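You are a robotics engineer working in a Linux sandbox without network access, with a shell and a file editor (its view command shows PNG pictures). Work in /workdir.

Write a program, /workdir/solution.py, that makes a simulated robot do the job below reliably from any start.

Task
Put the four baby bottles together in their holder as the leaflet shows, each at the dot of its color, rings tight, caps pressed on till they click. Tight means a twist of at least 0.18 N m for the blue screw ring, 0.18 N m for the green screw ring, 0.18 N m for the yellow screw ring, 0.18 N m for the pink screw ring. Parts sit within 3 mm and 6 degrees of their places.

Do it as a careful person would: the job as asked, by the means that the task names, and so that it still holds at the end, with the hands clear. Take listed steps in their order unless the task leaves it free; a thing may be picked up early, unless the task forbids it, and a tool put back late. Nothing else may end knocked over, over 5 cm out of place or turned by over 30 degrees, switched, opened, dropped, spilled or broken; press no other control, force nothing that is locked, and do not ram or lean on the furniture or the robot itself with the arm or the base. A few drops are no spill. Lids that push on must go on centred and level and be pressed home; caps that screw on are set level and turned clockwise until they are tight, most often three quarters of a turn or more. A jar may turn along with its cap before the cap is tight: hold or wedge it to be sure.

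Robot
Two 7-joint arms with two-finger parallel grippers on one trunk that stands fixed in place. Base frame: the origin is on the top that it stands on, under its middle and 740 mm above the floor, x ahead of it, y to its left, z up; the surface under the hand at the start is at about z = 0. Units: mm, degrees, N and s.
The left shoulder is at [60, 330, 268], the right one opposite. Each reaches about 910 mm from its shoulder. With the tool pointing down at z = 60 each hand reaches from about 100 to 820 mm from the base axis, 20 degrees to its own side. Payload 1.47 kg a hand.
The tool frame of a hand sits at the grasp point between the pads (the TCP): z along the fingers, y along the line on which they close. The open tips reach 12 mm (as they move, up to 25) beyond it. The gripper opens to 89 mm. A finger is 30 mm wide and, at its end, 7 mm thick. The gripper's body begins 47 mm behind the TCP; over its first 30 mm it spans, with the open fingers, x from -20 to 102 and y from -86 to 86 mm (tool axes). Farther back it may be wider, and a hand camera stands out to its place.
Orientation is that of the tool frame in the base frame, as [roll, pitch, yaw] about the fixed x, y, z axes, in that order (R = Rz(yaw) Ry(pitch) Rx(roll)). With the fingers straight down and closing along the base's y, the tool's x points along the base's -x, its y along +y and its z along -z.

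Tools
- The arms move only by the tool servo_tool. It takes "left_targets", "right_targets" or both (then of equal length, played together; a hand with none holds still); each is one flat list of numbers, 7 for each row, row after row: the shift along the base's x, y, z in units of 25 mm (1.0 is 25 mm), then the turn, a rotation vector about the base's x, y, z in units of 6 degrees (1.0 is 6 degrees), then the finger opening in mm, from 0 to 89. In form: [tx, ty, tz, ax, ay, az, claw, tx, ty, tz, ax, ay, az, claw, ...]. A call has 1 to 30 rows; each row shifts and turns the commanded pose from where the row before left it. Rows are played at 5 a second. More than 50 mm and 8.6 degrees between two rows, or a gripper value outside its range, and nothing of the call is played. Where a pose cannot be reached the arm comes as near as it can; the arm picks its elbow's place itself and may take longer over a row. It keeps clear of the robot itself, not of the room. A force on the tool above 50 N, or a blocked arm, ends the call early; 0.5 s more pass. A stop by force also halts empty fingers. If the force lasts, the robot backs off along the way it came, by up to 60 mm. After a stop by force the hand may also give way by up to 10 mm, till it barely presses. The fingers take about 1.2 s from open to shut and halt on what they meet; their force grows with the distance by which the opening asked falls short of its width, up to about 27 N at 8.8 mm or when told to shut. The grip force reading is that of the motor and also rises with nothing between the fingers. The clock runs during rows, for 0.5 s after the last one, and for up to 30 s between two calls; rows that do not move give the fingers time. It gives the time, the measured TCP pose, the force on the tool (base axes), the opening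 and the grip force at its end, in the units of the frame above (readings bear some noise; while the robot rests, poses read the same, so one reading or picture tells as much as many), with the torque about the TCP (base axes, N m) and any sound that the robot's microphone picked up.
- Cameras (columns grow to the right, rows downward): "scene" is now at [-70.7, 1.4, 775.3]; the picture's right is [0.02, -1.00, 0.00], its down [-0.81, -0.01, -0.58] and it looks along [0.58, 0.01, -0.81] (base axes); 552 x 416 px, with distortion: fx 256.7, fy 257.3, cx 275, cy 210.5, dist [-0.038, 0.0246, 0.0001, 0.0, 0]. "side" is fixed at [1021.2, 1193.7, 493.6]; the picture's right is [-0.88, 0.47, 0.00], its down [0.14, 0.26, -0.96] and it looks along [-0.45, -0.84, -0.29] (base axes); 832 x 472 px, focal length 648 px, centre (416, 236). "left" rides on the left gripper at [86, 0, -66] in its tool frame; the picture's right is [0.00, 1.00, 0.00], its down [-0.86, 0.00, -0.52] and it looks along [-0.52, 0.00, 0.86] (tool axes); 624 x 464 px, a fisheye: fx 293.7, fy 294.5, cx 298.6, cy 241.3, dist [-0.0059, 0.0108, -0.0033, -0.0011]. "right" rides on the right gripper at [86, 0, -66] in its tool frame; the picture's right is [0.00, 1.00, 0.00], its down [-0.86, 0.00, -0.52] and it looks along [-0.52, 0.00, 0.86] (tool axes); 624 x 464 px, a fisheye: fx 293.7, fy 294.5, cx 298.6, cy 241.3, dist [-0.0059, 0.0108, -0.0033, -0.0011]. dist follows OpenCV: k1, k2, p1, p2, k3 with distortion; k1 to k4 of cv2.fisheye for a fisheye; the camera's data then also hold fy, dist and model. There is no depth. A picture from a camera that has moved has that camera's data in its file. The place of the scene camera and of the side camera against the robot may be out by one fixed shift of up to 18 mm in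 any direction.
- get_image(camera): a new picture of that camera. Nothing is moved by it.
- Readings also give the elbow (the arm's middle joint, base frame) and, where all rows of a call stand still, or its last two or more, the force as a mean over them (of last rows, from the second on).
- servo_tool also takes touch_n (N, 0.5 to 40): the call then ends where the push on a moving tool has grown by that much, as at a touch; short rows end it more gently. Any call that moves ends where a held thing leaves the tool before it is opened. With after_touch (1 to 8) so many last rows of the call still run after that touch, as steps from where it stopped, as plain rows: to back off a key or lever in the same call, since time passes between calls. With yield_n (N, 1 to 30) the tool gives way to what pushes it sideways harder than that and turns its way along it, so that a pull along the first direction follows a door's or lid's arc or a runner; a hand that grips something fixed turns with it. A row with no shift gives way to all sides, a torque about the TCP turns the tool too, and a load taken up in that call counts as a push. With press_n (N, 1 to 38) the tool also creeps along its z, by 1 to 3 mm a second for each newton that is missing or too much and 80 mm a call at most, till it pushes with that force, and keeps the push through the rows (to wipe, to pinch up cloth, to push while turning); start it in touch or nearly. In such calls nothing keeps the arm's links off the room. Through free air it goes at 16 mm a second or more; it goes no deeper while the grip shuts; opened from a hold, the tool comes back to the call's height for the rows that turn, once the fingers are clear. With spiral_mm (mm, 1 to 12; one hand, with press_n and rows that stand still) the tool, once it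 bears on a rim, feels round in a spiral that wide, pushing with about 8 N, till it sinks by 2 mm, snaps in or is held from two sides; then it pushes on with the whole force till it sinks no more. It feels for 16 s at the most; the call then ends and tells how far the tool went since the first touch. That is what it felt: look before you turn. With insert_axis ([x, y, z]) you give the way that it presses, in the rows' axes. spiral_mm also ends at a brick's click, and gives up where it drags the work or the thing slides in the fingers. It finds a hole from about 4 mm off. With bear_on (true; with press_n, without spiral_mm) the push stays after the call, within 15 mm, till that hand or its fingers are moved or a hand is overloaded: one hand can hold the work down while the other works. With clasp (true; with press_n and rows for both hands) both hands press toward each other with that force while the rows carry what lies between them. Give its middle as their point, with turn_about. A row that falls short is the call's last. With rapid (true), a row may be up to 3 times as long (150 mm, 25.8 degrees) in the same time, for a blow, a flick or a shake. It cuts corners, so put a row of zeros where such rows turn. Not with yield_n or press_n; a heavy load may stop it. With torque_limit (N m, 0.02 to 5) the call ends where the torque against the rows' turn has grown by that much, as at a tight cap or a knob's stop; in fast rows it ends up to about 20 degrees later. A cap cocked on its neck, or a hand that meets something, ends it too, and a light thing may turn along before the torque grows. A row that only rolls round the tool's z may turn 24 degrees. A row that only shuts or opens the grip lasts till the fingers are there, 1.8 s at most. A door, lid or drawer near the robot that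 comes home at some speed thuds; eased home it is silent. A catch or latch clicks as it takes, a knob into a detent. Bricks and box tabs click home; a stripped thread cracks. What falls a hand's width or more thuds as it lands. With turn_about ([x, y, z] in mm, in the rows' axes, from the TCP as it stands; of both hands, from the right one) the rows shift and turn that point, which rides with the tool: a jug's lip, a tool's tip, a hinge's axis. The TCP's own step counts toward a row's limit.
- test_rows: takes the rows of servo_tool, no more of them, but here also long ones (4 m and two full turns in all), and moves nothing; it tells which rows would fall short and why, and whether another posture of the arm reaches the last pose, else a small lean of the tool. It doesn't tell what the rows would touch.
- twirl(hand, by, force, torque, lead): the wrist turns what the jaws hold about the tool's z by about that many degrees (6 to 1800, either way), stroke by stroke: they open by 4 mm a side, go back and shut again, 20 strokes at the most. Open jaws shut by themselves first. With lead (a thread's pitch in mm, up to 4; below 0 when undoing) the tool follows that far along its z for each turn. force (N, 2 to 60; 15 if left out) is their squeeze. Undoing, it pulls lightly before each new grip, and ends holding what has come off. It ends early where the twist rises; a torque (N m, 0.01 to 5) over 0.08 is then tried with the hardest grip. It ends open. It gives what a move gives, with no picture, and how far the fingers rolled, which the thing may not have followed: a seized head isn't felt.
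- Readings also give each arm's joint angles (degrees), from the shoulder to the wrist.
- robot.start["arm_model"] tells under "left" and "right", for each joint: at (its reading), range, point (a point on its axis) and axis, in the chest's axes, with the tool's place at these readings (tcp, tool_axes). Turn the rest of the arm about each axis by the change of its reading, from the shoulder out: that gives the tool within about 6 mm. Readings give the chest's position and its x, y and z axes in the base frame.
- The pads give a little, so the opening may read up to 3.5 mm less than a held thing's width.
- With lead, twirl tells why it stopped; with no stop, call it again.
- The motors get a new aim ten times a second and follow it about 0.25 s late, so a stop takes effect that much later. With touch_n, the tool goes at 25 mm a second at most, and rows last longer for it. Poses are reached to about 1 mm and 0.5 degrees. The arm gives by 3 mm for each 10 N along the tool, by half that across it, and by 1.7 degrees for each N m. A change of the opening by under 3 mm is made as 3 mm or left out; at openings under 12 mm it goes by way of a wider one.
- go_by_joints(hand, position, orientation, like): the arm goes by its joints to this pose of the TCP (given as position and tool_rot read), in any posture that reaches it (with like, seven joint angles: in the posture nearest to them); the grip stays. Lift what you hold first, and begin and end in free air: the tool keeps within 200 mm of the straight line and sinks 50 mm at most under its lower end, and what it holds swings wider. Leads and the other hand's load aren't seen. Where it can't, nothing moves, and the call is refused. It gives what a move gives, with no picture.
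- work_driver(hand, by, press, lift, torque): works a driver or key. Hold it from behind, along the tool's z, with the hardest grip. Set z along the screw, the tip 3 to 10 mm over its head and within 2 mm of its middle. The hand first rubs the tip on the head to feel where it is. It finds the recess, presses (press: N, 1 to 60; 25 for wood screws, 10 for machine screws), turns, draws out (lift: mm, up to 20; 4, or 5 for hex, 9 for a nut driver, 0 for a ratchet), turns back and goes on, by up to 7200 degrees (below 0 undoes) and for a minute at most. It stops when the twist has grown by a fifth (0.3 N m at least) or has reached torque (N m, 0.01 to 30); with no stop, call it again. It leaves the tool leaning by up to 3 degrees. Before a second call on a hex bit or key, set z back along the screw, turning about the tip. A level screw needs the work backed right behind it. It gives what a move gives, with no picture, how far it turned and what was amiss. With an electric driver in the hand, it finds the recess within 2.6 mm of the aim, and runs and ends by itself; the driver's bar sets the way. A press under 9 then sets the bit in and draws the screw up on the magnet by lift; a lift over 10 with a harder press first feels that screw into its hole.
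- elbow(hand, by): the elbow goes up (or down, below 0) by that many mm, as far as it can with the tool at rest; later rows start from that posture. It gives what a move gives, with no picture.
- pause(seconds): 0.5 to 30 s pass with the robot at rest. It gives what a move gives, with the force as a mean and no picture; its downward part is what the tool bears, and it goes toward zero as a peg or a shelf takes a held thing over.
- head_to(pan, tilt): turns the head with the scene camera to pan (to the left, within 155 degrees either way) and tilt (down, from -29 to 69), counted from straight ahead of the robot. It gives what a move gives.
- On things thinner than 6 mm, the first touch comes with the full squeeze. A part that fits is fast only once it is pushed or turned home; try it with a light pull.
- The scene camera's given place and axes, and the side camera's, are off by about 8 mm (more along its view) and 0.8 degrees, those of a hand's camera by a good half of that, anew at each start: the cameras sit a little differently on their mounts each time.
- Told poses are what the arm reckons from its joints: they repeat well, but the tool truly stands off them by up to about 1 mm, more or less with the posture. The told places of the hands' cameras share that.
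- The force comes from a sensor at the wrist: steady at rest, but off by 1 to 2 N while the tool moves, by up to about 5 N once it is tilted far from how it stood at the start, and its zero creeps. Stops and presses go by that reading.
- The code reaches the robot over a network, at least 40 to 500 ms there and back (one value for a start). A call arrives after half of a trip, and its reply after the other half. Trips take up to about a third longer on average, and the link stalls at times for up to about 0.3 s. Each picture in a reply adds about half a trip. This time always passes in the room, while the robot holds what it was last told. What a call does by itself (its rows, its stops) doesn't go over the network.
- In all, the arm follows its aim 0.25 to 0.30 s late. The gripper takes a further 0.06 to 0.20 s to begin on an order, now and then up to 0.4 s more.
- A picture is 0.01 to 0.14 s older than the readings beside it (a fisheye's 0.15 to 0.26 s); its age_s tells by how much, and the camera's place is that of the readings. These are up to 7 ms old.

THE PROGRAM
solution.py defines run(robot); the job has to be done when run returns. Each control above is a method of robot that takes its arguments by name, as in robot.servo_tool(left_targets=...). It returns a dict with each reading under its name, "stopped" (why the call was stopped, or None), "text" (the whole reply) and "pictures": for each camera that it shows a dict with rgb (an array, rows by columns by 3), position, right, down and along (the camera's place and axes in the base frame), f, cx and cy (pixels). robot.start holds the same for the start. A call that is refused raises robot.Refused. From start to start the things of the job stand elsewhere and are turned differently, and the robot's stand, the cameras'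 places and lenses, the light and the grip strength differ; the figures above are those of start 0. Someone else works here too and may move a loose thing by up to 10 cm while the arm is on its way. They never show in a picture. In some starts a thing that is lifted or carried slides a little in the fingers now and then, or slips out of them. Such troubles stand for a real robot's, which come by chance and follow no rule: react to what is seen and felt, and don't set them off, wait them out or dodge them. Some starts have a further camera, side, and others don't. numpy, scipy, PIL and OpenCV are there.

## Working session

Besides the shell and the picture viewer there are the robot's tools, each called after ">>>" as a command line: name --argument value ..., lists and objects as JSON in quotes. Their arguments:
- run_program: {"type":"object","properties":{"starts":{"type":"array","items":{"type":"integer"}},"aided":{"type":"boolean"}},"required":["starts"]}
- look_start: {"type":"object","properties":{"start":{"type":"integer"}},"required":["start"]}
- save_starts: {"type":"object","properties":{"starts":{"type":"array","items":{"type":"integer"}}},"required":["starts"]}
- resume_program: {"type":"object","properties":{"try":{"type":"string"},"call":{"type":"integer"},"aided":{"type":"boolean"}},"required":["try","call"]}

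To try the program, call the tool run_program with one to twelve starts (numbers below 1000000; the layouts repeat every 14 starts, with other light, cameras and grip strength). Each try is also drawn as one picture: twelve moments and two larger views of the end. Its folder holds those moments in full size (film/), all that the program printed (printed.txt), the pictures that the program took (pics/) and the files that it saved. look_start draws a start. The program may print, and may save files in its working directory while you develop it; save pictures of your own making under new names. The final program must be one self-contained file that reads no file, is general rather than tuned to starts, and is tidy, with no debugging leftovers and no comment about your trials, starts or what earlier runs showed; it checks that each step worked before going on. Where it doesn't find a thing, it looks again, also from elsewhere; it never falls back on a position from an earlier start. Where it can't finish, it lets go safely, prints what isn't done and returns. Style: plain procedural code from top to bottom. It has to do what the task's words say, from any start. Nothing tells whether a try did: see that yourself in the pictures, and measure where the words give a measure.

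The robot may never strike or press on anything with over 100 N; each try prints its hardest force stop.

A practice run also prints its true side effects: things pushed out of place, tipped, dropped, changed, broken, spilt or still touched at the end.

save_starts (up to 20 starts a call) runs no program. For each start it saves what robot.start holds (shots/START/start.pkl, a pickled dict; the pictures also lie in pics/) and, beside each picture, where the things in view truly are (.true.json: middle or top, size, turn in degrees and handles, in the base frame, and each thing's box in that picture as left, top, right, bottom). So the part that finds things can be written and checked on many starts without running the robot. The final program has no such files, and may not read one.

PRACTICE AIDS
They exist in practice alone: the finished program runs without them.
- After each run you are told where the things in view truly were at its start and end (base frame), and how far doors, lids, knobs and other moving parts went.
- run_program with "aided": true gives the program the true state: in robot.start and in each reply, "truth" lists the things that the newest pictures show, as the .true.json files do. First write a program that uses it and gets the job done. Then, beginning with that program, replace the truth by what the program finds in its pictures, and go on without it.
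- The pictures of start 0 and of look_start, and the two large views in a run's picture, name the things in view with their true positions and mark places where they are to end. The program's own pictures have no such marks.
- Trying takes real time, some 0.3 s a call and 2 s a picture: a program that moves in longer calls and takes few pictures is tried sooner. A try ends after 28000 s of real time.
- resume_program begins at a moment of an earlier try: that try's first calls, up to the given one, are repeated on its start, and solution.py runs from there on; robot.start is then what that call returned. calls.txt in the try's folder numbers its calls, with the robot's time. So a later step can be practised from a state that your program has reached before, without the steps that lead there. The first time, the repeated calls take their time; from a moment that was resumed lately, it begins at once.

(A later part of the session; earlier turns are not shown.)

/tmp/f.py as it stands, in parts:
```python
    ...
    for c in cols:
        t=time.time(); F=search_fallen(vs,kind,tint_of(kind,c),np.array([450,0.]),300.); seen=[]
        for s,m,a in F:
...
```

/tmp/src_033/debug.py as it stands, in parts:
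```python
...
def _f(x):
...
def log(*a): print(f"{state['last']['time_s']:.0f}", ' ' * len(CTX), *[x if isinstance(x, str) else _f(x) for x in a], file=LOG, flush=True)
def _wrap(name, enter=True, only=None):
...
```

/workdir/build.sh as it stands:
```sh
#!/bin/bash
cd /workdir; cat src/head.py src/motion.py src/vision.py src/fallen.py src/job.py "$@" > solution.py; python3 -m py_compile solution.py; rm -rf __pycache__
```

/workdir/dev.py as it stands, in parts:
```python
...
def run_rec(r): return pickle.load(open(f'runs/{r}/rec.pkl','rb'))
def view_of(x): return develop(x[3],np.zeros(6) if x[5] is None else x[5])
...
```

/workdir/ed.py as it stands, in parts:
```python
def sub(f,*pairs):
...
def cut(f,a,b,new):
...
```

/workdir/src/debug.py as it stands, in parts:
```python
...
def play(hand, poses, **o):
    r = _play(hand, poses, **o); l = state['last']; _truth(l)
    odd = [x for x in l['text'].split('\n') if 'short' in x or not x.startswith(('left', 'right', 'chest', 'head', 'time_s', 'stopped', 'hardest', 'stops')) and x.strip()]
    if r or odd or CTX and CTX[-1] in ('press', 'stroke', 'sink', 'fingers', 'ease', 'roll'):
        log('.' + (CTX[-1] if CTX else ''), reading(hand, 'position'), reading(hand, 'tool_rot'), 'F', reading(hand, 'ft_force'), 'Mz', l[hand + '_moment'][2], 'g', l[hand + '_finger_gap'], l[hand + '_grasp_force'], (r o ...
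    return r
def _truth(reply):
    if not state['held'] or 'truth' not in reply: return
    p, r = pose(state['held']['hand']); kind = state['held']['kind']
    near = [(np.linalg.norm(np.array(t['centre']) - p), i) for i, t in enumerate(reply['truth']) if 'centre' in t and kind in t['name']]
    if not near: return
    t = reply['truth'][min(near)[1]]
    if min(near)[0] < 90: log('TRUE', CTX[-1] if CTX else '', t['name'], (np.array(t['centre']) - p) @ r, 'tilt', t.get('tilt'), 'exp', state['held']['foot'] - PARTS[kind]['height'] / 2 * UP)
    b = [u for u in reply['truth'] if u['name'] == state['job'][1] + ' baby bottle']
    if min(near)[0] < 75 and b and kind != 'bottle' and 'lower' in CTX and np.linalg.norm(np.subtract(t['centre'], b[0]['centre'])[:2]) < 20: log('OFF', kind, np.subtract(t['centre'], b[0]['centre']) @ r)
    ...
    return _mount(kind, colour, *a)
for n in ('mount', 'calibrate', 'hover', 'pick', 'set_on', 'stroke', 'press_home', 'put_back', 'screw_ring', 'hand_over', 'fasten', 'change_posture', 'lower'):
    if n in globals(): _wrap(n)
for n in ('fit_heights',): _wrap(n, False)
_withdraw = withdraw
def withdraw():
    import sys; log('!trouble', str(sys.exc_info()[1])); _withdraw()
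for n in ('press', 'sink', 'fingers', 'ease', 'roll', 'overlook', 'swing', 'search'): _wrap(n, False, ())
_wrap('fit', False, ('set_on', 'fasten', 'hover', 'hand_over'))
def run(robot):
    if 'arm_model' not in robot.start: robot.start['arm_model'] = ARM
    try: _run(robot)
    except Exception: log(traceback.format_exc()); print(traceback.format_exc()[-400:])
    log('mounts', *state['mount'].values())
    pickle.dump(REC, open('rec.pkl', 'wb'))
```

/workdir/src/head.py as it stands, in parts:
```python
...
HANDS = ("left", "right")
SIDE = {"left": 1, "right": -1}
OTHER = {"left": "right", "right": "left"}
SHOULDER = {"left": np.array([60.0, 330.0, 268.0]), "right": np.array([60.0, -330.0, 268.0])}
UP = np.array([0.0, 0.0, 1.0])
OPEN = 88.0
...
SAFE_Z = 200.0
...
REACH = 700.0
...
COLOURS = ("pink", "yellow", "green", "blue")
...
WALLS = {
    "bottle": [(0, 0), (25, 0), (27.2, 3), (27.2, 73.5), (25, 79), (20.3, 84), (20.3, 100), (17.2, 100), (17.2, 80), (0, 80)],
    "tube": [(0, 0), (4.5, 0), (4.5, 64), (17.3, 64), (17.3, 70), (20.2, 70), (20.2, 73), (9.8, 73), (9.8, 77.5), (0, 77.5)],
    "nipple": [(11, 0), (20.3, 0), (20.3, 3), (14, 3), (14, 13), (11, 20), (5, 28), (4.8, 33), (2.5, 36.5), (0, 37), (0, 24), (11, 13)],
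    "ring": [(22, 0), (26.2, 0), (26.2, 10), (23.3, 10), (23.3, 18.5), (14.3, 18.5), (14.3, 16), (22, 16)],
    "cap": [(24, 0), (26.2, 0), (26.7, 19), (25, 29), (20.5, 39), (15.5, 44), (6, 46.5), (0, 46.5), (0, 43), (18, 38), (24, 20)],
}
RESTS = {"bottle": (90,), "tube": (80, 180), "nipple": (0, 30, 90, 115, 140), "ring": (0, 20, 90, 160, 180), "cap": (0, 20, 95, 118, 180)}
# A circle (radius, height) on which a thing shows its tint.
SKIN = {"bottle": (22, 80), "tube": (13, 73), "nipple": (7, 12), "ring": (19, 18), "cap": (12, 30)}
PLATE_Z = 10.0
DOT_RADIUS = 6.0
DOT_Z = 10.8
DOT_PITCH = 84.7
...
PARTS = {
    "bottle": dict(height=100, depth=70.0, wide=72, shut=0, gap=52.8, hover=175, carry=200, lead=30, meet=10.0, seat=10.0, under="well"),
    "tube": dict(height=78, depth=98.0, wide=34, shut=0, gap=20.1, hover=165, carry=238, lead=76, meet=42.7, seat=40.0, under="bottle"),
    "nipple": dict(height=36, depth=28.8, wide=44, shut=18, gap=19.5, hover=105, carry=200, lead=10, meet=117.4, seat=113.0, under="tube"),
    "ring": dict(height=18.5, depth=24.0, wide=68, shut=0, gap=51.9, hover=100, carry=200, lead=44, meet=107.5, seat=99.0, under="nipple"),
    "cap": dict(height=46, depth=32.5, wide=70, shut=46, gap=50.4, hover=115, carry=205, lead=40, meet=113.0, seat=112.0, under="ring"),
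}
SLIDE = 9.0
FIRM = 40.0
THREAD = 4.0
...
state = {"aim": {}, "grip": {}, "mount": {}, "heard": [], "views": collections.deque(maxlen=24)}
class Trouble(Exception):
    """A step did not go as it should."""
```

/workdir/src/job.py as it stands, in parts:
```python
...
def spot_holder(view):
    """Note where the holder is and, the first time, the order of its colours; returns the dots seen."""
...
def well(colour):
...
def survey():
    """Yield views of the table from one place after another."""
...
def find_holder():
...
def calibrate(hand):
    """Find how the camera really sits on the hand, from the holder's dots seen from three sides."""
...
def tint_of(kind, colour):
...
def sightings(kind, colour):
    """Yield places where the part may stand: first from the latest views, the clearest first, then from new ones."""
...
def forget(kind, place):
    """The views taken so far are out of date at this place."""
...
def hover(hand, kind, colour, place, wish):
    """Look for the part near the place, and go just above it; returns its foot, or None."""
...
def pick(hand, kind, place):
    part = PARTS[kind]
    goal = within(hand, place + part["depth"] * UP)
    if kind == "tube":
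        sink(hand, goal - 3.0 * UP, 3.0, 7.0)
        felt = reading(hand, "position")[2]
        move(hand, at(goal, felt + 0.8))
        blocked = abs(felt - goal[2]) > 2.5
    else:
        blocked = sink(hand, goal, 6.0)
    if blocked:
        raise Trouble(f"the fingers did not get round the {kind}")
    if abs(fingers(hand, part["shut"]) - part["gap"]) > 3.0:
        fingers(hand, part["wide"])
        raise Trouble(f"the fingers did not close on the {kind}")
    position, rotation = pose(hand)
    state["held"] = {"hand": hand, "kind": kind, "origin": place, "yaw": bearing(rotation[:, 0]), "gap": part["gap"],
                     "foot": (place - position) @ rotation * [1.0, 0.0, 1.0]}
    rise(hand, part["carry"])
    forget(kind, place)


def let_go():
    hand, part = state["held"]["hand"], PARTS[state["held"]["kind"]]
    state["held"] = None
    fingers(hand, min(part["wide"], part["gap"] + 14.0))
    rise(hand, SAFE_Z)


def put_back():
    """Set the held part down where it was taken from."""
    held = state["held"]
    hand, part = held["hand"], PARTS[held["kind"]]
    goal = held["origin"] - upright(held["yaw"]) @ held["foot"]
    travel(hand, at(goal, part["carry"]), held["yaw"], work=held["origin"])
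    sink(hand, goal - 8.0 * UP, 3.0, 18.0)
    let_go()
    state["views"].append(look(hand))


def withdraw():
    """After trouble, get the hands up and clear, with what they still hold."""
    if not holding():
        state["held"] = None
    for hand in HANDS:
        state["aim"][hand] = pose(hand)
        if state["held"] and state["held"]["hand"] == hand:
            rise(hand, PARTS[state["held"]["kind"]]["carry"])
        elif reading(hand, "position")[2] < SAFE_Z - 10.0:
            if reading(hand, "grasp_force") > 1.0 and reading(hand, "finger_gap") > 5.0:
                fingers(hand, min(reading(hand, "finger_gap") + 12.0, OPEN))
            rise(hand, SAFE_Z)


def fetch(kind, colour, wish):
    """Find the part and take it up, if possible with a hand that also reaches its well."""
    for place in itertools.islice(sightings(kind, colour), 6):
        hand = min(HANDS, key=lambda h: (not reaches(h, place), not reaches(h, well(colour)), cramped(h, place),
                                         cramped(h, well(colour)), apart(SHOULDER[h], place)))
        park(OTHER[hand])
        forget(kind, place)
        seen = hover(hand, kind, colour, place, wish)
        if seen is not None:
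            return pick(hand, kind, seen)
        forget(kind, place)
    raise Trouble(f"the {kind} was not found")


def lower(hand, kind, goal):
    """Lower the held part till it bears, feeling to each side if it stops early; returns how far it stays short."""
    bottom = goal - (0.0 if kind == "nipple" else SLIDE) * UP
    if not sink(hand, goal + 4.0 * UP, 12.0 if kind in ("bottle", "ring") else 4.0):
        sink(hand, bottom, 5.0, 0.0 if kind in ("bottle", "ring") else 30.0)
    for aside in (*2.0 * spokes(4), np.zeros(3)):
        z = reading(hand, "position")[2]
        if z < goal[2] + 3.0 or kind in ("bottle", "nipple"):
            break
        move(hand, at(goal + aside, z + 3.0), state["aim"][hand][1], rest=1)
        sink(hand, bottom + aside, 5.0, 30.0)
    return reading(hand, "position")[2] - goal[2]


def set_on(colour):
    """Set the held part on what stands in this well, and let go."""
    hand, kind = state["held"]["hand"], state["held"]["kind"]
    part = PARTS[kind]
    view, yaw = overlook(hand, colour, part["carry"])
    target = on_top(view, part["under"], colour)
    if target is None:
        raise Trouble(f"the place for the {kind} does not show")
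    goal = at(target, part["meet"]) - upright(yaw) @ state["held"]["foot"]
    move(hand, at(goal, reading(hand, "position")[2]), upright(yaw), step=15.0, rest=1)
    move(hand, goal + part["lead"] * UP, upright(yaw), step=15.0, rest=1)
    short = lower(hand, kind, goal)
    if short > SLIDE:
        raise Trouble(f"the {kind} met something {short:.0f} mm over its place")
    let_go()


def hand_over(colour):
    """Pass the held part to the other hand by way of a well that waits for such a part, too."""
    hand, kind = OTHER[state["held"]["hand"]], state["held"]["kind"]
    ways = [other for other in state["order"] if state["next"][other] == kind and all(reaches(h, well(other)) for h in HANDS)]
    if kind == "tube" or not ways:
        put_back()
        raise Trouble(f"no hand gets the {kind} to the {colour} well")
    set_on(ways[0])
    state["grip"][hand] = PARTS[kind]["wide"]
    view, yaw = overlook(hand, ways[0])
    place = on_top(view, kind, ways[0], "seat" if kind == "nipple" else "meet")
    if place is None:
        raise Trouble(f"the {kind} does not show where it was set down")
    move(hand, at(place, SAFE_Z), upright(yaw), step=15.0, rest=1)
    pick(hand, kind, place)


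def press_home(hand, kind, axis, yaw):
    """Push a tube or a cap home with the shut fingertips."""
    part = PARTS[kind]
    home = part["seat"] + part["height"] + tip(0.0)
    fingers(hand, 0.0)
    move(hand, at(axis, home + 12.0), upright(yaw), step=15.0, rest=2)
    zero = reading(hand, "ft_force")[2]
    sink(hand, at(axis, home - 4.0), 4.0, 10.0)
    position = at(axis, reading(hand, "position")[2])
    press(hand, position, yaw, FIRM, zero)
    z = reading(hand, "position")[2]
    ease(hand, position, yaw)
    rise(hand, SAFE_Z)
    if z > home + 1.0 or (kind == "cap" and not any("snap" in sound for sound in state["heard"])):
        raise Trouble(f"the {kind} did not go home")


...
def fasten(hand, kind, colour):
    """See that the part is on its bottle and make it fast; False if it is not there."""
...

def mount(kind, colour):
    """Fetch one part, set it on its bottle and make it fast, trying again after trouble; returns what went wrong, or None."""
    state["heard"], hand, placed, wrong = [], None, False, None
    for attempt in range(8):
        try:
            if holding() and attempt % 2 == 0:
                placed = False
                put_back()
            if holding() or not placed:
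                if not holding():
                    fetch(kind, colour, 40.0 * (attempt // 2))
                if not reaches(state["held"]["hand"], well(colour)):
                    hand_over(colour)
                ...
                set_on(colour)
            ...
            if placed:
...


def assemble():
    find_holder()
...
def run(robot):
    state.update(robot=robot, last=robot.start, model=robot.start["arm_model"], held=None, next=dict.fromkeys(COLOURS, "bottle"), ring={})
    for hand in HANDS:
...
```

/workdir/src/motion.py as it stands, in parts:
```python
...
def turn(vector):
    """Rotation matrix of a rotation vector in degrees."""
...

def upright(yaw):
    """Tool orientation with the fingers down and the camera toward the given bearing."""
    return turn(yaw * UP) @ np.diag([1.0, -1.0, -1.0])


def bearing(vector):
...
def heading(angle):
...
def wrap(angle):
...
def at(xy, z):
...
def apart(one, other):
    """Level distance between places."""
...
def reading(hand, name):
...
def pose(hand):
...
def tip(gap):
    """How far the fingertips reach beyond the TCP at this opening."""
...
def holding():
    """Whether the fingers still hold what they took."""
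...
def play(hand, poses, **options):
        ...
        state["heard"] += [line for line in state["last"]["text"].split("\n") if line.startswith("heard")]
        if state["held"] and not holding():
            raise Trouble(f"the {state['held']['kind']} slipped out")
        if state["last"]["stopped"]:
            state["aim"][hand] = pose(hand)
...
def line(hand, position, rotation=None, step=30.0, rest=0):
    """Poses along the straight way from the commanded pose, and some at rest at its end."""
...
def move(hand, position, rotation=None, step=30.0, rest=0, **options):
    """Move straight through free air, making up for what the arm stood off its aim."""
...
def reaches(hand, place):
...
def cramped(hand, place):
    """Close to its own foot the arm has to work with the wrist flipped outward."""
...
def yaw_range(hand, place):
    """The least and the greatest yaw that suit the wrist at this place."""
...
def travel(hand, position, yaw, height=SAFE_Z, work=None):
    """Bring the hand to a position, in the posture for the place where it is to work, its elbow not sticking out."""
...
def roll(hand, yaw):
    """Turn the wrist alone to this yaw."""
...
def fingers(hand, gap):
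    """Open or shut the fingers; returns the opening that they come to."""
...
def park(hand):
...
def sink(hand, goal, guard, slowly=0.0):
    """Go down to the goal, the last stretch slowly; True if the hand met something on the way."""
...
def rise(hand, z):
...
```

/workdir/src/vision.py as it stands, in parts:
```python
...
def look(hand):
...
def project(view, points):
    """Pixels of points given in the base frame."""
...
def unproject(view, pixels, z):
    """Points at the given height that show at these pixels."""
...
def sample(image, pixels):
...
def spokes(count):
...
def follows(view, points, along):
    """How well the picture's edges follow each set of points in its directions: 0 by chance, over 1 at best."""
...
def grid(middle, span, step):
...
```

View /workdir/v/a.png

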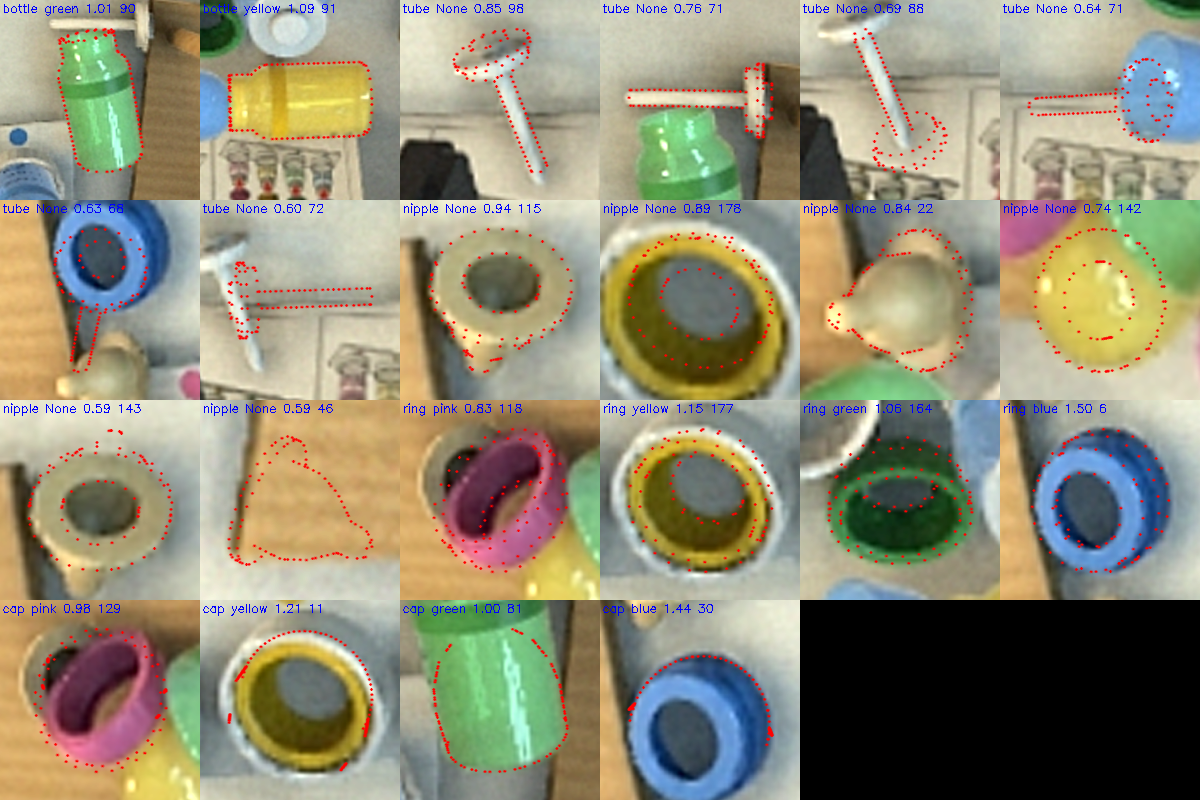

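```bash
cd /workdir; cat > src/fallen.py <<'E'
# ---------------------------------------------------------------- seeing a part that has fallen

def unit(vectors):
    return vectors / (np.linalg.norm(vectors, axis=-1, keepdims=True) + 1e-9)


def edge_marks(kind, across, up):
    """Points on a part's rims and on its outline for an eye in this direction, and the edges' directions there."""
    corners, points, along = np.array(WALLS[kind], float), [], []
    for before, corner, after in zip(np.roll(corners, 1, 0), corners, np.roll(corners, -1, 0)):
        outward = spokes(1 + int(corner[0] * 6.0))
        bend = wrap(bearing(after - corner) - bearing(corner - before))
        faces = [higher * across * outward[:, 0] - wider * up for wider, higher in (corner - before, after - corner)]
        outward = outward[(corner[0] > 0.0) & (bend > 0.0) & ((bend > 45.0) | (faces[0] * faces[1] <= 0.0))]
        points += [corner[0] * outward + corner[1] * UP]
        along += [np.cross(UP, outward)]
        wider, higher = after - corner
        if abs(wider * up) < abs(higher * across) and corner[0] + after[0] > 0.0:
            shares = np.arange(0.5, np.hypot(wider, higher))[:, None] / np.hypot(wider, higher)
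            for side in (-1.0, 1.0):
                outward = at(heading(side * np.degrees(np.arccos(wider * up / (higher * across)))), 0.0)
                points += [corner[0] * outward + corner[1] * UP + shares * (wider * outward + higher * UP)]
                along += [np.tile(unit(wider * outward + higher * UP), (len(shares), 1))]
    return np.concatenate(points), np.concatenate(along)


@functools.cache
def contours(kind):
    """The edge marks that the part itself does not hide, from its middle, for an eye 0, 2, ... 180 degrees off its axis."""
    wall = cv2.fillPoly(np.zeros((420, 130), np.uint8), [(np.array(WALLS[kind]) * 4 + [0, 8]).astype(np.int32)], 1)
    wall, table = cv2.erode(wall, np.ones((5, 5))), []
    for up, across in heading(np.arange(0.0, 181.0, 2.0)).T:
        points, along = edge_marks(kind, across, up)
        rays = points[:, None] + np.outer(np.arange(1.0, 110.0, 0.5), [across, 0.0, up])
        shown = np.flatnonzero(~sample(wall, np.stack([apart(rays, np.zeros(2)) * 4, rays[..., 2] * 4 + 8], -1)).any(1))
        shown = shown[np.linspace(0, len(shown) - 1, 96).astype(int)]
        table.append((points[shown] - PARTS[kind]["height"] / 2 * UP, along[shown]))
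    return np.array(table)


def contour(view, kind, middles, axes, stride=1):
    """Points on the visible edges of a part with each of these middles and axes, and the edges' directions."""
    sights = unit(view["eye"] - middles)
    sideways = unit(np.cross(axes, sights))
    frames = np.stack([np.cross(sideways, axes), sideways, axes], 1)
    angles = np.degrees(np.arccos((axes * sights).sum(1)))
    marks = contours(kind)[np.rint(angles / 2.0).astype(int), :, ::stride] @ frames[:, None]
    return middles[:, None] + marks[:, 0], marks[:, 1]


def rest_height(kind, up):
    """How high a part's middle lies over its lowest point, by the upward share of its axis."""
    radii, heights = np.array(WALLS[kind]).T
    return (np.outer(np.sqrt(np.abs(1.0 - up ** 2)), radii) - np.outer(up, heights - PARTS[kind]["height"] / 2)).max(1)


def refine(views, kind, tint, middle, axis):
    """The pose near the given one that the views bear out best, one of three being allowed to be hidden."""
    nudges = np.array(list(itertools.product((0.0, -1.0, 1.0), repeat=5)))
    sight = middle - np.mean([view["eye"] for view in views], 0)
    for step in (3.0, 3.0, 3.0, 2.0, 2.0, 1.5, 1.0, 1.0, 0.5):
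        middles = middle + step * nudges[:, :3] @ [[1.0, 0.0, 0.0], [0.0, 1.0, 0.0], sight / sight[2]]
        axes = unit(axis + 2.0 * step / max(PARTS[kind]["height"], 40.0) * nudges[:, 3:] @ np.linalg.svd([axis])[2][1:])
        scores = np.sort([follows(view, *contour(view, kind, middles, axes)) for view in views], 0)
        scores = np.average(scores, 0, [0.5, 1.0, 1.0][-len(views):])
        scores -= 0.05 * np.maximum(rest_height(kind, axes[:, 2]) - middles[:, 2] - 1.0, 0.0)
        middle, axis = middles[scores.argmax()], axes[scores.argmax()]
    radius, height = SKIN[kind]
    skin = middle + (height - PARTS[kind]["height"] / 2) * axis + radius * spokes(12)[:, :2] @ np.linalg.svd([axis])[2][1:]
    share = max(sample(view["tints"][tint], project(view, skin[None])).mean() for view in views)
    return scores.max() * np.sqrt(min(share + 0.2, 1.0)), middle, axis


def search_fallen(views, kind, tint, spots):
    """The likeliest poses of a part that rests in any way on one of the spots, as (score, middle, axis), the best first."""
    found, best = [], []
    for view, tilt in itertools.product(views, RESTS[kind]):
        up, across = heading(tilt)
        places = spots + rest_height(kind, up) * UP
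        pixels = project(view, places[:, None] + SKIN[kind][0] * spokes(6))
        likely = sample(view["tints"][tint], pixels).mean(1) > 0.4
        if kind == "tube":
            likely &= sample(cv2.blur(np.linalg.norm(view["edges"], axis=-1), (15, 15)), pixels).mean(1) > 0.3
        places = places[likely]
        for axis in across * spokes(1 + int(across * max(PARTS[kind]["height"], 40.0) * 0.6)) + up * UP if len(places) else ():
            scores = follows(view, *contour(view, kind, places, np.tile(axis, (len(places), 1)), 3))
            found += [(scores[k], places[k], axis) for k in np.argsort(-scores)[:20]]
    for _, middle, axis in sorted(found, key=lambda item: -item[0]):
        if len(best) < 30 and all(np.linalg.norm(middle - other) > 12.0 or axis @ way < 0.85 for other, way in best):
            best.append((middle, axis))
    return sorted((refine(views, kind, tint, *guess) for guess in best), key=lambda item: -item[0])


E
cat > /tmp/e.py <<'E'
from ed import *
sub('src/head.py',
('RESTS = {"bottle": (90,), "tube": (80, 180), "nipple": (0, 30, 90, 115, 140), "ring": (0, 20, 90, 160, 180), "cap": (0, 20, 95, 118, 180)}',
'''RESTS = {"bottle": (0, 90), "tube": (0, 80, 100, 180), "nipple": (0, 30, 90, 115, 140), "ring": (0, 20, 90, 160, 180),
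         "cap": (0, 20, 95, 118, 180)}
# Where a fallen part is gripped: the height over its foot, the opening asked and the opening that results.
WAISTS = {"bottle": (58.0, 0.0, 53.0), "tube": (79.0, 0.0, 40.0), "nipple": (10.0, 30.0, 36.0), "ring": (10.0, 0.0, 52.0),
          "cap": (18.0, 46.0, 51.0)}
# Balls (x, y, z, radius) in the tool's axes that fill the gripper, its camera and the wrist.
HAND = [(0, -58, -58, 22), (0, 58, -58, 22), (0, 0, -80, 38), (86, 0, -66, 27), (0, 0, -120, 50), (0, 0, -170, 50), (0, 0, -230, 55)]
# The tool's lean (camera side up) with which a part can be set down.
LEANS = (-25.0, 60.0)'''))
sub('src/motion.py',
('''def upright(yaw):
    """Tool orientation with the fingers down and the camera toward the given bearing."""
    return turn(yaw * UP) @ np.diag([1.0, -1.0, -1.0])
''','''def upright(yaw, lean=0.0):
    """Tool orientation with the fingers down and the camera toward the given bearing, its side raised by the lean."""
    return turn(yaw * UP) @ turn([0.0, 180.0 - lean, 0.0]) @ np.diag([-1.0, -1.0, 1.0])
'''))
cut('src/job.py','def let_go(','def withdraw(','''def let_go():
    hand, gap = state["held"]["hand"], state["held"]["gap"]
    state["held"] = None
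    fingers(hand, gap + 14.0)
    rise(hand, SAFE_Z)


def put_back():
    """Set the held part down at its resting place."""
    held = state["held"]
    hand, rotation = held["hand"], upright(held["yaw"], held["lean"])
    goal = held["origin"] - rotation @ held["foot"]
    above = at(goal, PARTS[held["kind"]]["carry"])
    travel(hand, above, held["yaw"], work=held["origin"])
    move(hand, above, rotation, rest=1)
    sink(hand, goal - 8.0 * UP, 3.0, 18.0)
    let_go()
    state["views"].append(look(hand))


def free_spot(hand):
    """A resting place on the table beyond the holder, and the yaw along the holder with which the hand leans clear."""
    ahead = (state["facing"] + 90.0) % 180.0 - 90.0
    return {"origin": at(state["wells"].mean(0)[:2] + 112.0 * heading(ahead), 0.0), "yaw": ahead - SIDE[hand] * 90.0}


''')
cut('src/job.py','def fetch(','def lower(','''def hand_for(place, colour):
    """The hand that best reaches this place and, if possible, the well; the other one makes way."""
    hand = min(HANDS, key=lambda h: (not reaches(h, place), not reaches(h, well(colour)), cramped(h, place),
                                     cramped(h, well(colour)), apart(SHOULDER[h], place)))
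    park(OTHER[hand])
    return hand


def fetch(kind, colour, wish):
    """Find a part that stands as it should and take it up; False if there is none."""
    for place in itertools.islice(sightings(kind, colour), 6):
        hand = hand_for(place, colour)
        forget(kind, place)
        seen = hover(hand, kind, colour, place, wish)
        if seen is not None:
            pick(hand, kind, seen)
            return True
        forget(kind, place)
    return False


# ---------------------------------------------------------------- standing a fallen part up

def stack_tops():
    """The height of what stands in each well."""
    unders = [PARTS[state["next"][colour]]["under"] if state["next"][colour] else "cap" for colour in state["order"]]
    return np.array([PARTS[under]["seat"] + PARTS[under]["height"] if under in PARTS else WELL_Z for under in unders])


def landing_spots(kind, middle, span, step):
    """Places near the middle on which such a part may have landed: table, boards, empty wells, bottles that wait for it."""
    level = grid(at(middle, 0.0), span, step)
    gaps = apart(level[:, None], state["wells"])
    spots = [level[gaps[:, stack_tops() > WELL_Z].min(1, initial=np.inf) > 35.0] + PLATE_Z / 2 * UP]
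    for gap, colour in zip(gaps.T, state["order"]):
        if state["next"][colour] == kind:
            spots.append(level[gap < 42.0] + (WELL_Z if kind == "bottle" else PARTS[kind]["meet"]) * UP)
    spots = np.concatenate(spots)
    return spots[np.min([apart(spots, SHOULDER[hand]) for hand in HANDS], 0) < REACH]


def inspect(kind, colour, place):
    """Look at a place from three sides; returns the likeliest pose of the part there as (score, middle, axis)."""
    hand, views = hand_for(place, colour), []
    state["grip"][hand] = OPEN
    least, most = yaw_range(hand, place)
    for yaw in np.linspace(least + 15.0, most - 15.0, 3):
        travel(hand, at(place[:2] - 25.0 * heading(yaw), SAFE_Z), yaw, work=place)
        views.append(look(hand))
        spot_holder(views[-1])
    found = search_fallen(views, kind, tint_of(kind, colour), landing_spots(kind, place, 60.0, 2.5))
    return found[0] if found else (0.0, place, UP)


def find_fallen(kind, colour, first):
    """The middle and the axis of the part, however it rests; it is looked for at one place first, and then all over."""
    found = [inspect(kind, colour, first)]
    seen, views = [first], survey()
    while max(item[0] for item in found) < CERTAIN and (view := next(views, None)):
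        hits = search_fallen([view], kind, tint_of(kind, colour), landing_spots(kind, view["eye"], 280.0, 3.5))
        for score, place, _ in hits[:3]:
            if score > 0.7 and apart(np.array(seen), place).min() > 40.0:
                seen.append(place)
                try:
                    found.append(inspect(kind, colour, place))
                except Trouble:
                    withdraw()
    score, middle, axis = max(found, key=lambda item: item[0])
    if score < LIKELY:
        raise Trouble(f"the {kind} was not found")
    return middle, axis


def clearance(positions, rotations, gap, floor):
    """How far the hand keeps off the floor and off what stands in the wells, in each of these poses."""
    balls = np.array(HAND + [(x, y * (gap / 2 + 4.0), tip(gap - 14.0) - 4.0, 4.0) for x in (-11.0, 11.0) for y in (-1.0, 1.0)])
    centres = positions[:, None] + balls[:, :3] @ rotations.transpose(0, 2, 1)
    gaps = np.maximum(centres[..., 2:] - stack_tops(), apart(centres[:, :, None], state["wells"]) - 29.0).min(2)
    return (np.minimum(gaps, centres[..., 2] - floor) - balls[:, 3]).min(1)


def plan_grip(hand, kind, middle, axis):
    """The pose for a grip across the part that is clear of all else and lets it be set down most nearly upright."""
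    height, _, gap = WAISTS[kind]
    rolls, leans, backs = (values.reshape(-1, 1) for values in np.meshgrid(np.arange(36), np.arange(-175.0, 180.0, 5.0), np.arange(0.0, 28.0, 3.0)))
    closing = spokes(36)[rolls[:, 0], :2] @ np.linalg.svd([axis])[2][1:]
    pointing = np.sin(np.radians(leans)) * np.cross(axis, closing) - np.cos(np.radians(leans)) * axis
    rotations = np.stack([np.cross(closing, pointing), closing, pointing], -1)
    positions = middle + (height - PARTS[kind]["height"] / 2) * axis - backs * pointing
    floor = middle[2] - rest_height(kind, axis[2])[0]
    clear = np.minimum(clearance(positions, rotations, gap + 14.0, floor), clearance(positions - 40.0 * pointing, rotations, gap + 14.0, floor))
    needed = np.degrees(np.arctan2(rotations[..., 0] @ axis, -pointing @ axis))
    slant = np.degrees(np.arccos(np.clip(-pointing[:, 2], -1.0, 1.0)))
    wrist = wrap(bearing(rotations[..., 0].T) - bearing(middle - SHOULDER[hand]))
    merit = (30.0 * np.minimum(clear, 2.0) - np.abs(needed - np.clip(needed, *LEANS)) - 0.3 * slant - 5.0 * np.maximum(slant - 35.0, 0.0)
             - 50.0 * np.abs(closing[:, 2]) - 0.5 * backs[:, 0] - 0.02 * np.abs(wrist) - 500.0 * (np.abs(wrist) > 160.0))
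    for place, rotation in state["tried"]:
        merit -= 10.0 * (apart(place, middle) < 15.0) * np.maximum(25.0 - np.degrees(Rotation.from_matrix(rotations @ rotation.T).magnitude()), 0.0)
    return positions[merit.argmax()], rotations[merit.argmax()]


def pick_fallen(hand, kind, middle, axis):
    """Take the part as it rests; returns the tilt that it keeps when the tool leans as far as it may."""
    _, shut, gap = WAISTS[kind]
    goal, rotation = plan_grip(hand, kind, middle, axis)
    state["tried"].append((middle, rotation))
    start = goal - 40.0 * rotation[:, 2]
    state["grip"][hand] = gap + 14.0
    travel(hand, at(start, SAFE_Z + 20.0), bearing(rotation[:, 0]), work=middle)
    move(hand, at(start, SAFE_Z + 20.0), rotation, rest=1)
    if sink(hand, start, 4.0) or move(hand, goal, rotation, step=3.0, rest=1, touch_n=4.0):
        move(hand, reading(hand, "position") - rotation[:, 2], rotation)
    if np.linalg.norm(reading(hand, "position") - goal) > 14.0 or abs(fingers(hand, shut) - gap) > 5.0:
        fingers(hand, gap + 14.0)
        move(hand, reading(hand, "position") - 40.0 * rotation[:, 2], rotation, step=10.0)
        raise Trouble(f"the fingers did not get round the fallen {kind}")
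    position, rotation = pose(hand)
    needed = np.degrees(np.arctan2(axis @ rotation[:, 0], -axis @ rotation[:, 2]))
    state["held"] = {"hand": hand, "kind": kind, "gap": reading(hand, "finger_gap"), "lean": np.clip(needed, *LEANS), **free_spot(hand),
                     "foot": (middle - PARTS[kind]["height"] / 2 * axis - position) @ rotation * [1.0, 0.0, 1.0]}
    move(hand, at(position, PARTS[kind]["carry"]), rotation, step=20.0)
    return abs(needed - state["held"]["lean"])


def recover(kind, colour, wish):
    """Find a part that has fallen, stand it up on the free spot and take it from there. A tube is kept as it is gripped."""
    for _ in range(4):
        middle, axis = find_fallen(kind, colour, state["lost"])
        hand, state["lost"] = hand_for(middle, colour), middle
        if axis[2] > 0.985 and apart(state["wells"], middle).min() > 70.0:
            seen = hover(hand, kind, colour, at(middle, PLATE_Z), wish)
            if seen is not None:
                return pick(hand, kind, seen)
        if pick_fallen(hand, kind, middle, axis) < 4.0 and kind == "tube":
            return None
        put_back()
    raise Trouble(f"the {kind} could not be stood up")


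# ---------------------------------------------------------------- putting the bottles together

''')
sub('src/job.py',
('''"gap": part["gap"],
                     "foot"''','''"lean": 0.0,
                     "gap": part["gap"], "foot"'''),
('''    goal = at(target, part["meet"]) - upright(yaw) @ state["held"]["foot"]
    move(hand, at(goal, reading(hand, "position")[2]), upright(yaw), step=15.0, rest=1)
    move(hand, goal + part["lead"] * UP, upright(yaw), step=15.0, rest=1)
''','''    rotation = upright(state["held"]["yaw"] if state["held"]["lean"] > 20.0 else yaw, state["held"]["lean"])
    goal = at(target, part["meet"]) - rotation @ state["held"]["foot"]
    move(hand, at(goal, reading(hand, "position")[2]), rotation, step=15.0, rest=1)
    move(hand, goal + part["lead"] * UP, rotation, step=15.0, rest=1)
'''),
('held=None, next=','held=None, tried=[], next='))
cut('src/job.py','def hand_over(','def press_home(','')
cut('src/job.py','def mount(','def assemble(','''def bring(kind, colour, wish, fallen):
    """Get the part into a hand that reaches its well, if need be by way of the free spot."""
    for _ in range(2):
        if (fallen and kind in ("bottle", "ring", "cap")) or not fetch(kind, colour, wish):
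            recover(kind, colour, wish)
        hand = state["held"]["hand"]
        if reaches(hand, well(colour)):
            return
        state["held"]["origin"] = free_spot(hand)["origin"]
        put_back()
    raise Trouble(f"no hand gets the {kind} to the {colour} well")


def mount(kind, colour):
    """Fetch one part, set it on its bottle and make it fast, trying again after trouble; returns what went wrong, or None."""
    state["heard"], hand, placed, wrong = [], None, False, None
    for attempt in range(8):
        try:
            if holding() and attempt % 2 == 0:
                put_back()
            if holding() or not placed:
                if not holding():
                    bring(kind, colour, 40.0 * (attempt // 2), state["handled"] == (kind, colour))
                hand, placed = state["held"]["hand"], True
                state["ring"][colour] = PARTS["ring"]["meet"]
                set_on(colour)
            placed = fasten(hand, kind, colour)
            if placed:
                return None
            wrong = f"the {kind} does not show on its bottle"
        except Trouble as trouble:
            wrong = str(trouble)
            withdraw()
    if holding():
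        put_back()
    return wrong


''')
E
./py /tmp/e.py; ./py - <<'E'
from dev import *
print(upright(30).round(2), (turn(30*UP)@np.diag([1.,-1,-1])).round(2), upright(0,60).round(2),sep='\n')
R=run_rec('031_start161'); v=view_of(R[77]); print(unproject(v,np.array([[310,28.],[200,35],[300,287],[200,284]]),0))
E
```

```text
[[ 0.87  0.5   0.  ]
 [ 0.5  -0.87  0.  ]
 [ 0.    0.   -1.  ]]
[[ 0.87  0.5   0.  ]
 [ 0.5  -0.87  0.  ]
 [ 0.    0.   -1.  ]]
[[ 0.5   0.    0.87]
 [ 0.   -1.    0.  ]
 [ 0.87  0.   -0.5 ]]
[[ 657.39 -107.84    0.  ]
 [ 658.47   32.13    0.  ]
 [ 257.29  -93.68    0.  ]
 [ 261.53   85.68    0.  ]]
```

```bash
cd /workdir; cat > /tmp/e.py <<'E'
from ed import *
sub('src/head.py',('PLATE_Z = 10.0\n','PLATE_Z = 10.0\nWELL_Z = 32.0\n'),
('SLIDE = 9.0\n','# Scores from which on a fallen part counts as found: at once, and after everything has been searched.\nCERTAIN = 1.0\nLIKELY = 0.75\nSLIDE = 9.0\n'))
sub('src/motion.py',('''        if state["held"] and not holding():
''','''        if state["held"] and not holding():
            state["left at"] = reading(hand, "position")
'''))
sub('src/job.py',
('''    state["held"] = None
    fingers(hand, gap + 14.0)''','''    state["held"], state["left at"] = None, reading(hand, "position")
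    fingers(hand, gap + 14.0)'''),
('''def find_fallen(kind, colour, first):
    """The middle and the axis of the part, however it rests; it is looked for at one place first, and then all over."""
    found = [inspect(kind, colour, first)]
    seen, views = [first], survey()
    while max(item[0] for item in found) < CERTAIN and (view := next(views, None)):
        hits = search_fallen([view], kind, tint_of(kind, colour), landing_spots(kind, view["eye"], 280.0, 3.5))
        for score, place, _ in hits[:3]:
            if score > 0.7 and apart(np.array(seen), place).min() > 40.0:
                seen.append(place)
                try:
                    found.append(inspect(kind, colour, place))
                except Trouble:
                    withdraw()
    score, middle, axis = max(found, key=lambda item: item[0])
    if score < LIKELY:
        raise Trouble(f"the {kind} was not found")
    return middle, axis
''','''def fallen_sightings(kind, colour):
    """Yield places where the part may lie: where it left the hand, then those that new views suggest."""
    if state["left at"] is not None:
        yield state["left at"]
    for view in survey():
        hits = search_fallen([view], kind, tint_of(kind, colour), landing_spots(kind, view["eye"], 280.0, 3.5))
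        yield from (place for score, place, _ in hits[:3] if score > 0.7)


def find_fallen(kind, colour):
    """The middle and the axis of the part, however it rests."""
    best, seen = (LIKELY, None, None), []
    for place in fallen_sightings(kind, colour):
        if all(apart(place, other) > 40.0 for other in seen):
            seen.append(place)
            try:
                best = max([best, *inspect(kind, colour, place)], key=lambda item: item[0])
            except Trouble:
                withdraw()
        if best[0] > CERTAIN:
            break
    if best[1] is None:
        raise Trouble(f"the {kind} was not found")
    return best[1:]
'''),
('''returns the likeliest pose of the part there as (score, middle, axis)."""''','''returns the likeliest poses of the part there as (score, middle, axis)."""'''),
('''    found = search_fallen(views, kind, tint_of(kind, colour), landing_spots(kind, place, 60.0, 2.5))
    return found[0] if found else (0.0, place, UP)
''','''    return search_fallen(views, kind, tint_of(kind, colour), landing_spots(kind, place, 70.0, 2.5))
'''),
('find_fallen(kind, colour, state["lost"])','find_fallen(kind, colour)'),
('hand, state["lost"] =','hand, state["left at"] ='),
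('def bring(kind, colour, wish, fallen):','def bring(kind, colour, wish):'),
('(fallen and kind in ("bottle", "ring", "cap")) or not','state["left at"] is not None or not'),
(', state["handled"] == (kind, colour))',')'),
('''    state["heard"], hand, placed, wrong = [], None, False, None
    for attempt in range(8):''','''    state["heard"], state["left at"], hand, placed, wrong = [], None, None, False, None
    for attempt in range(10):'''))
sub('src/debug.py',
("'hand_over', 'fasten', 'change_posture', 'lower')","'fasten', 'change_posture', 'lower', 'recover', 'pick_fallen', 'find_fallen')"),
("for n in ('fit_heights',): _wrap(n, False)","""for n in ('fit_heights',): _wrap(n, False)
_wrap('inspect', False, ())
_sf, _pg = search_fallen, plan_grip
def search_fallen(views, kind, tint, spots):
    t = _time.process_time(); r = _sf(views, kind, tint, spots)
    tr = [(np.array(u['centre']), u.get('tilt')) for u in REC[-1][9] or [] if kind in u['name'] and r and apart(np.array(u['centre']), r[0][1]) < 20]
    log('SF', len(views), kind, *[f'{s:.2f} {_f(m)} t{np.degrees(np.arccos(a[2])):.0f}' for s, m, a in r[:1] + [x for x in r if apart(x[1], r[0][1]) > 15 or x[2] @ r[0][2] < .8][:1]], 'true', tr, f'cpu{_time.process_time() - t:.0f}')
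    return r
def plan_grip(hand, kind, middle, axis):
    p, r = _pg(hand, kind, middle, axis)
    log('PLAN', p, 'z', r[:, 2] * 10, 'x', r[:, 0] * 10, 'needed', np.degrees(np.arctan2(axis @ r[:, 0], -axis @ r[:, 2])), 'clear', clearance(p[None], r[None], WAISTS[kind][2] + 14, middle[2] - rest_height(kind, axis[2])[0])[0])
    return p, r"""),
("'tilt', t.get('tilt'), 'exp', state['held']['foot'] - PARTS[kind]['height'] / 2 * UP)","'tilt', t.get('tilt'), 'exp', state['held']['foot'] + PARTS[kind]['height'] / 2 * upright(0, state['held']['lean'])[2])"),
("CTX[-1] in ('press', 'stroke', 'sink', 'fingers', 'ease', 'roll')","CTX[-1] in ('press', 'stroke', 'sink', 'fingers', 'ease', 'roll', 'pick_fallen')"))
E
./py /tmp/e.py; cat > /tmp/drop2.py <<'E'

DROPPED = set(); RNG = []
def drop(colour):
    hand, kind = state['held']['hand'], state['held']['kind']
    if not RNG: RNG.append(np.random.default_rng(int(abs(reading('left', 'joint angles').sum()) * 1000)))
    p = reading(hand, 'position'); poses = line(hand, at(well(colour), p[2]), step=30.0)
    k = int(RNG[0].integers(0, len(poses))); rows = []
    for i, (q, r) in enumerate(poses[:k + 1]):
        rows += [*((q - p) / 25.0), 0, 0, 0, state['grip'][hand] if i < k else state['held']['gap'] + 12]; p = q
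    state['grip'][hand] = float(state['held']['gap'] + 12)
    state['last'] = state['robot'].servo_tool(**{hand + '_targets': [float(x) for x in rows]})
    state['last'] = state['robot'].pause(seconds=2.0)
    log('DROP', kind, colour, p); state['left at'] = p; state['aim'][hand] = pose(hand)
    raise Trouble('dropped on purpose')
_set_on = set_on
def set_on(colour):
    key = state['held']['kind'], colour
    if key not in DROPPED and WANTED(*key):
        DROPPED.add(key); drop(colour)
    return _set_on(colour)
E
cat > /tmp/drop3.py <<'E'
WANTED = lambda kind, colour: True
def assemble():
    find_holder()
    for hand in HANDS[::-1]: calibrate(hand)
    for kind, following in (('bottle', 'tube'), ('tube', 'nipple')):
        for colour in ('blue', 'pink'):
            if state['next'][colour] == kind:
                wrong = mount(kind, colour); log('RESULT', kind, colour, str(wrong))
                if not wrong: state['next'][colour] = following
    for kind in ('nipple', 'ring', 'cap'):
        state['job'] = kind, 'blue'; state['left at'] = None; log('>mount', (kind, 'blue')); home = None; wrong = 'gave up'
        for attempt in range(4):
            try:
                bring(kind, 'blue', 0.0)
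                if home is None: home = state['held']['origin']; drop('blue')
                state['held']['origin'] = home; state['held']['yaw'] = 0.0; put_back(); wrong = None; break
            except Trouble as t:
                withdraw()
                if 'not found' in str(t): break
        log('RESULT', kind, str(wrong))
E
./build.sh src/debug.py /tmp/drop2.py /tmp/drop3.py; ./py /tmp/f.py 162 2>&1 | tail -3; sed -i 's/search_fallen(vs,kind,tint_of(kind,c),np.array(\[450,0.\]),300.)/search_fallen(vs,kind,tint_of(kind,c),grid(np.array([450,0,5.]),260.,3.5))/' /tmp/f.py;  ./py /tmp/f.py 162
./py - <<'E'
from dev import *
import time
state.update(wells=np.array([[410,127-84.7*k,10.] for k in range(4)]),order=COLOURS,next=dict.fromkeys(COLOURS,'nipple'),tried=[],facing=0.)
for kind,xy,tilt,az in (('bottle',(520,-100),90,30),('bottle',(330,0),90,90),('tube',(500,0),77,180),('tube',(500,0),77,0),('tube',(500,0),180,0),('nipple',(480,0),115,90),('ring',(480,0),180,0),('cap',(520,0),118,40),('cap',(520,0),18,40)):
    a=at(np.sin(np.radians(tilt))*heading(az),np.cos(np.radians(tilt))); m=at(xy,rest_height(kind,a[2])[0]); t=time.time()
    p,r=plan_grip('right',kind,m,a)
    print(kind,m,tilt,az,'->',p,'z',r[:,2],'x',r[:,0],'needed',np.degrees(np.arctan2(a@r[:,0],-a@r[:,2])).round(),clearance(p[None],r[None],WAISTS[kind][2]+14,0.),np.linalg.det(r).round(2),round(time.time()-t,2))
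E
```

```text
    t=time.time(); F=search_fallen(vs,kind,tint_of(kind,c),np.array([450,0.]),300.); seen=[]
                     ~~~~~~~~~~~~~^^^^^^^^^^^^^^^^^^^^^^^^^^^^^^^^^^^^^^^^^^^^^^^^^
TypeError: search_fallen() takes 4 positional arguments but 5 were given
bottle green 0.54 [331. 100.  36.] 96 | 2.5s
bottle yellow 1.11 [ 360. -261.   59.] 1 | ([-3.0, -1.0, -1.0], 0) 1.8s
tube None 0.81 [ 504. -249.   21.] 71 | ([-1.0, -1.0, -1.0], 77) 15.3s
tube None 0.57 [220. 125.  39.] 167 | 15.3s
tube None 0.56 [438.   8.  42.] 10 | 15.3s
tube None 0.51 [459.  27.  40.] 15 | 15.3s
tube None 0.46 [ 271. -122.   33.] 83 | 15.3s
tube None 0.46 [475.  68.  30.] 104 | 15.3s
nipple None 0.99 [427. -58.  23.] 116 | ([-1.0, -1.0, 2.0], 115) 5.3s
nipple None 0.90 [459. 230.  17.] 164 | 5.3s
nipple None 0.86 [460. 249.  13.] 128 | 5.3s
nipple None 0.64 [ 492. -234.   21.] 121 | 5.3s
nipple None 0.62 [452.  25.  35.] 43 | 5.3s
nipple None 0.62 [373. 228.  34.] 141 | 5.3s
ring pink 0.71 [469. 174.  27.] 119 | 3.1s
ring yellow 1.15 [442.  25.  24.] 178 | 2.1s
ring green 1.14 [462. 229.  22.] 0 | ([1.0, -3.0, 3.0], 0) 2.1s
ring blue 0.65 [311. 156.  38.] 28 | 2.3s
cap pink 1.08 [363. 168.  40.] 10 | 3.1s
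cap yellow 1.26 [443.  24.  31.] 23 | 2.3s
cap green 1.14 [339.  75.  44.] 5 | 2.2s
cap blue 1.12 [312. 153.  41.] 17 | ([3.0, -2.0, 18.0], 180) 2.2s
bottle [ 520.  -100.    27.2] 90 30 -> [526.93 -96.    27.2 ] z [-0.43 -0.25 -0.87] x [ 0.75  0.43 -0.5 ] needed 60.0 [1.99] 1.0 0.14
bottle [330.    0.   27.2] 90 90 -> [321.32  17.23  51.04] z [ 0.32 -0.34 -0.88] x [ 0.12  0.94 -0.32] needed 70.0 [2.07] 1.0 0.12
tube [500.     0.    13.16] 77 180 -> [462.7    0.    34.04] z [-0.14 -0.   -0.99] x [ 0.99 -0.   -0.14] needed -85.0 [2.27] 1.0 0.12
tube [500.     0.    13.16] 77 0 -> [541.61   0.    30.76] z [-0.29 -0.   -0.96] x [ 0.96 -0.   -0.29] needed 60.0 [4.53] 1.0 0.12
tube [500.    0.   38.5] 180 0 -> [501.8    1.51  25.4 ] z [-0.07 -0.06 -1.  ] x [ 0.76  0.64 -0.09] needed 175.0 [0.63] 1.0 0.11
nipple [480.     0.    12.06] 115 90 -> [491.37   0.92  38.53] z [-0.42 -0.3  -0.86] x [ 0.04  0.94 -0.35] needed 95.0 [2.25] 1.0 0.11
ring [480.     0.     9.25] 180 0 -> [490.55   8.85  28.16] z [-0.44 -0.37 -0.82] x [ 0.63  0.53 -0.57] needed 145.0 [2.85] 1.0 0.12
cap [520.     0.    25.61] 118 40 -> [516.62  -2.84  27.96] z [-0.42 -0.35 -0.84] x [ 0.64  0.54 -0.54] needed 85.0 [2.27] 1.0 0.12
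cap [520.     0.    29.97] 18 40 -> [518.82  -0.99  25.22] z [ 0.03  0.02 -1.  ] x [0.76 0.65 0.03] needed 20.0 [2.3] 1.0 0.12
```

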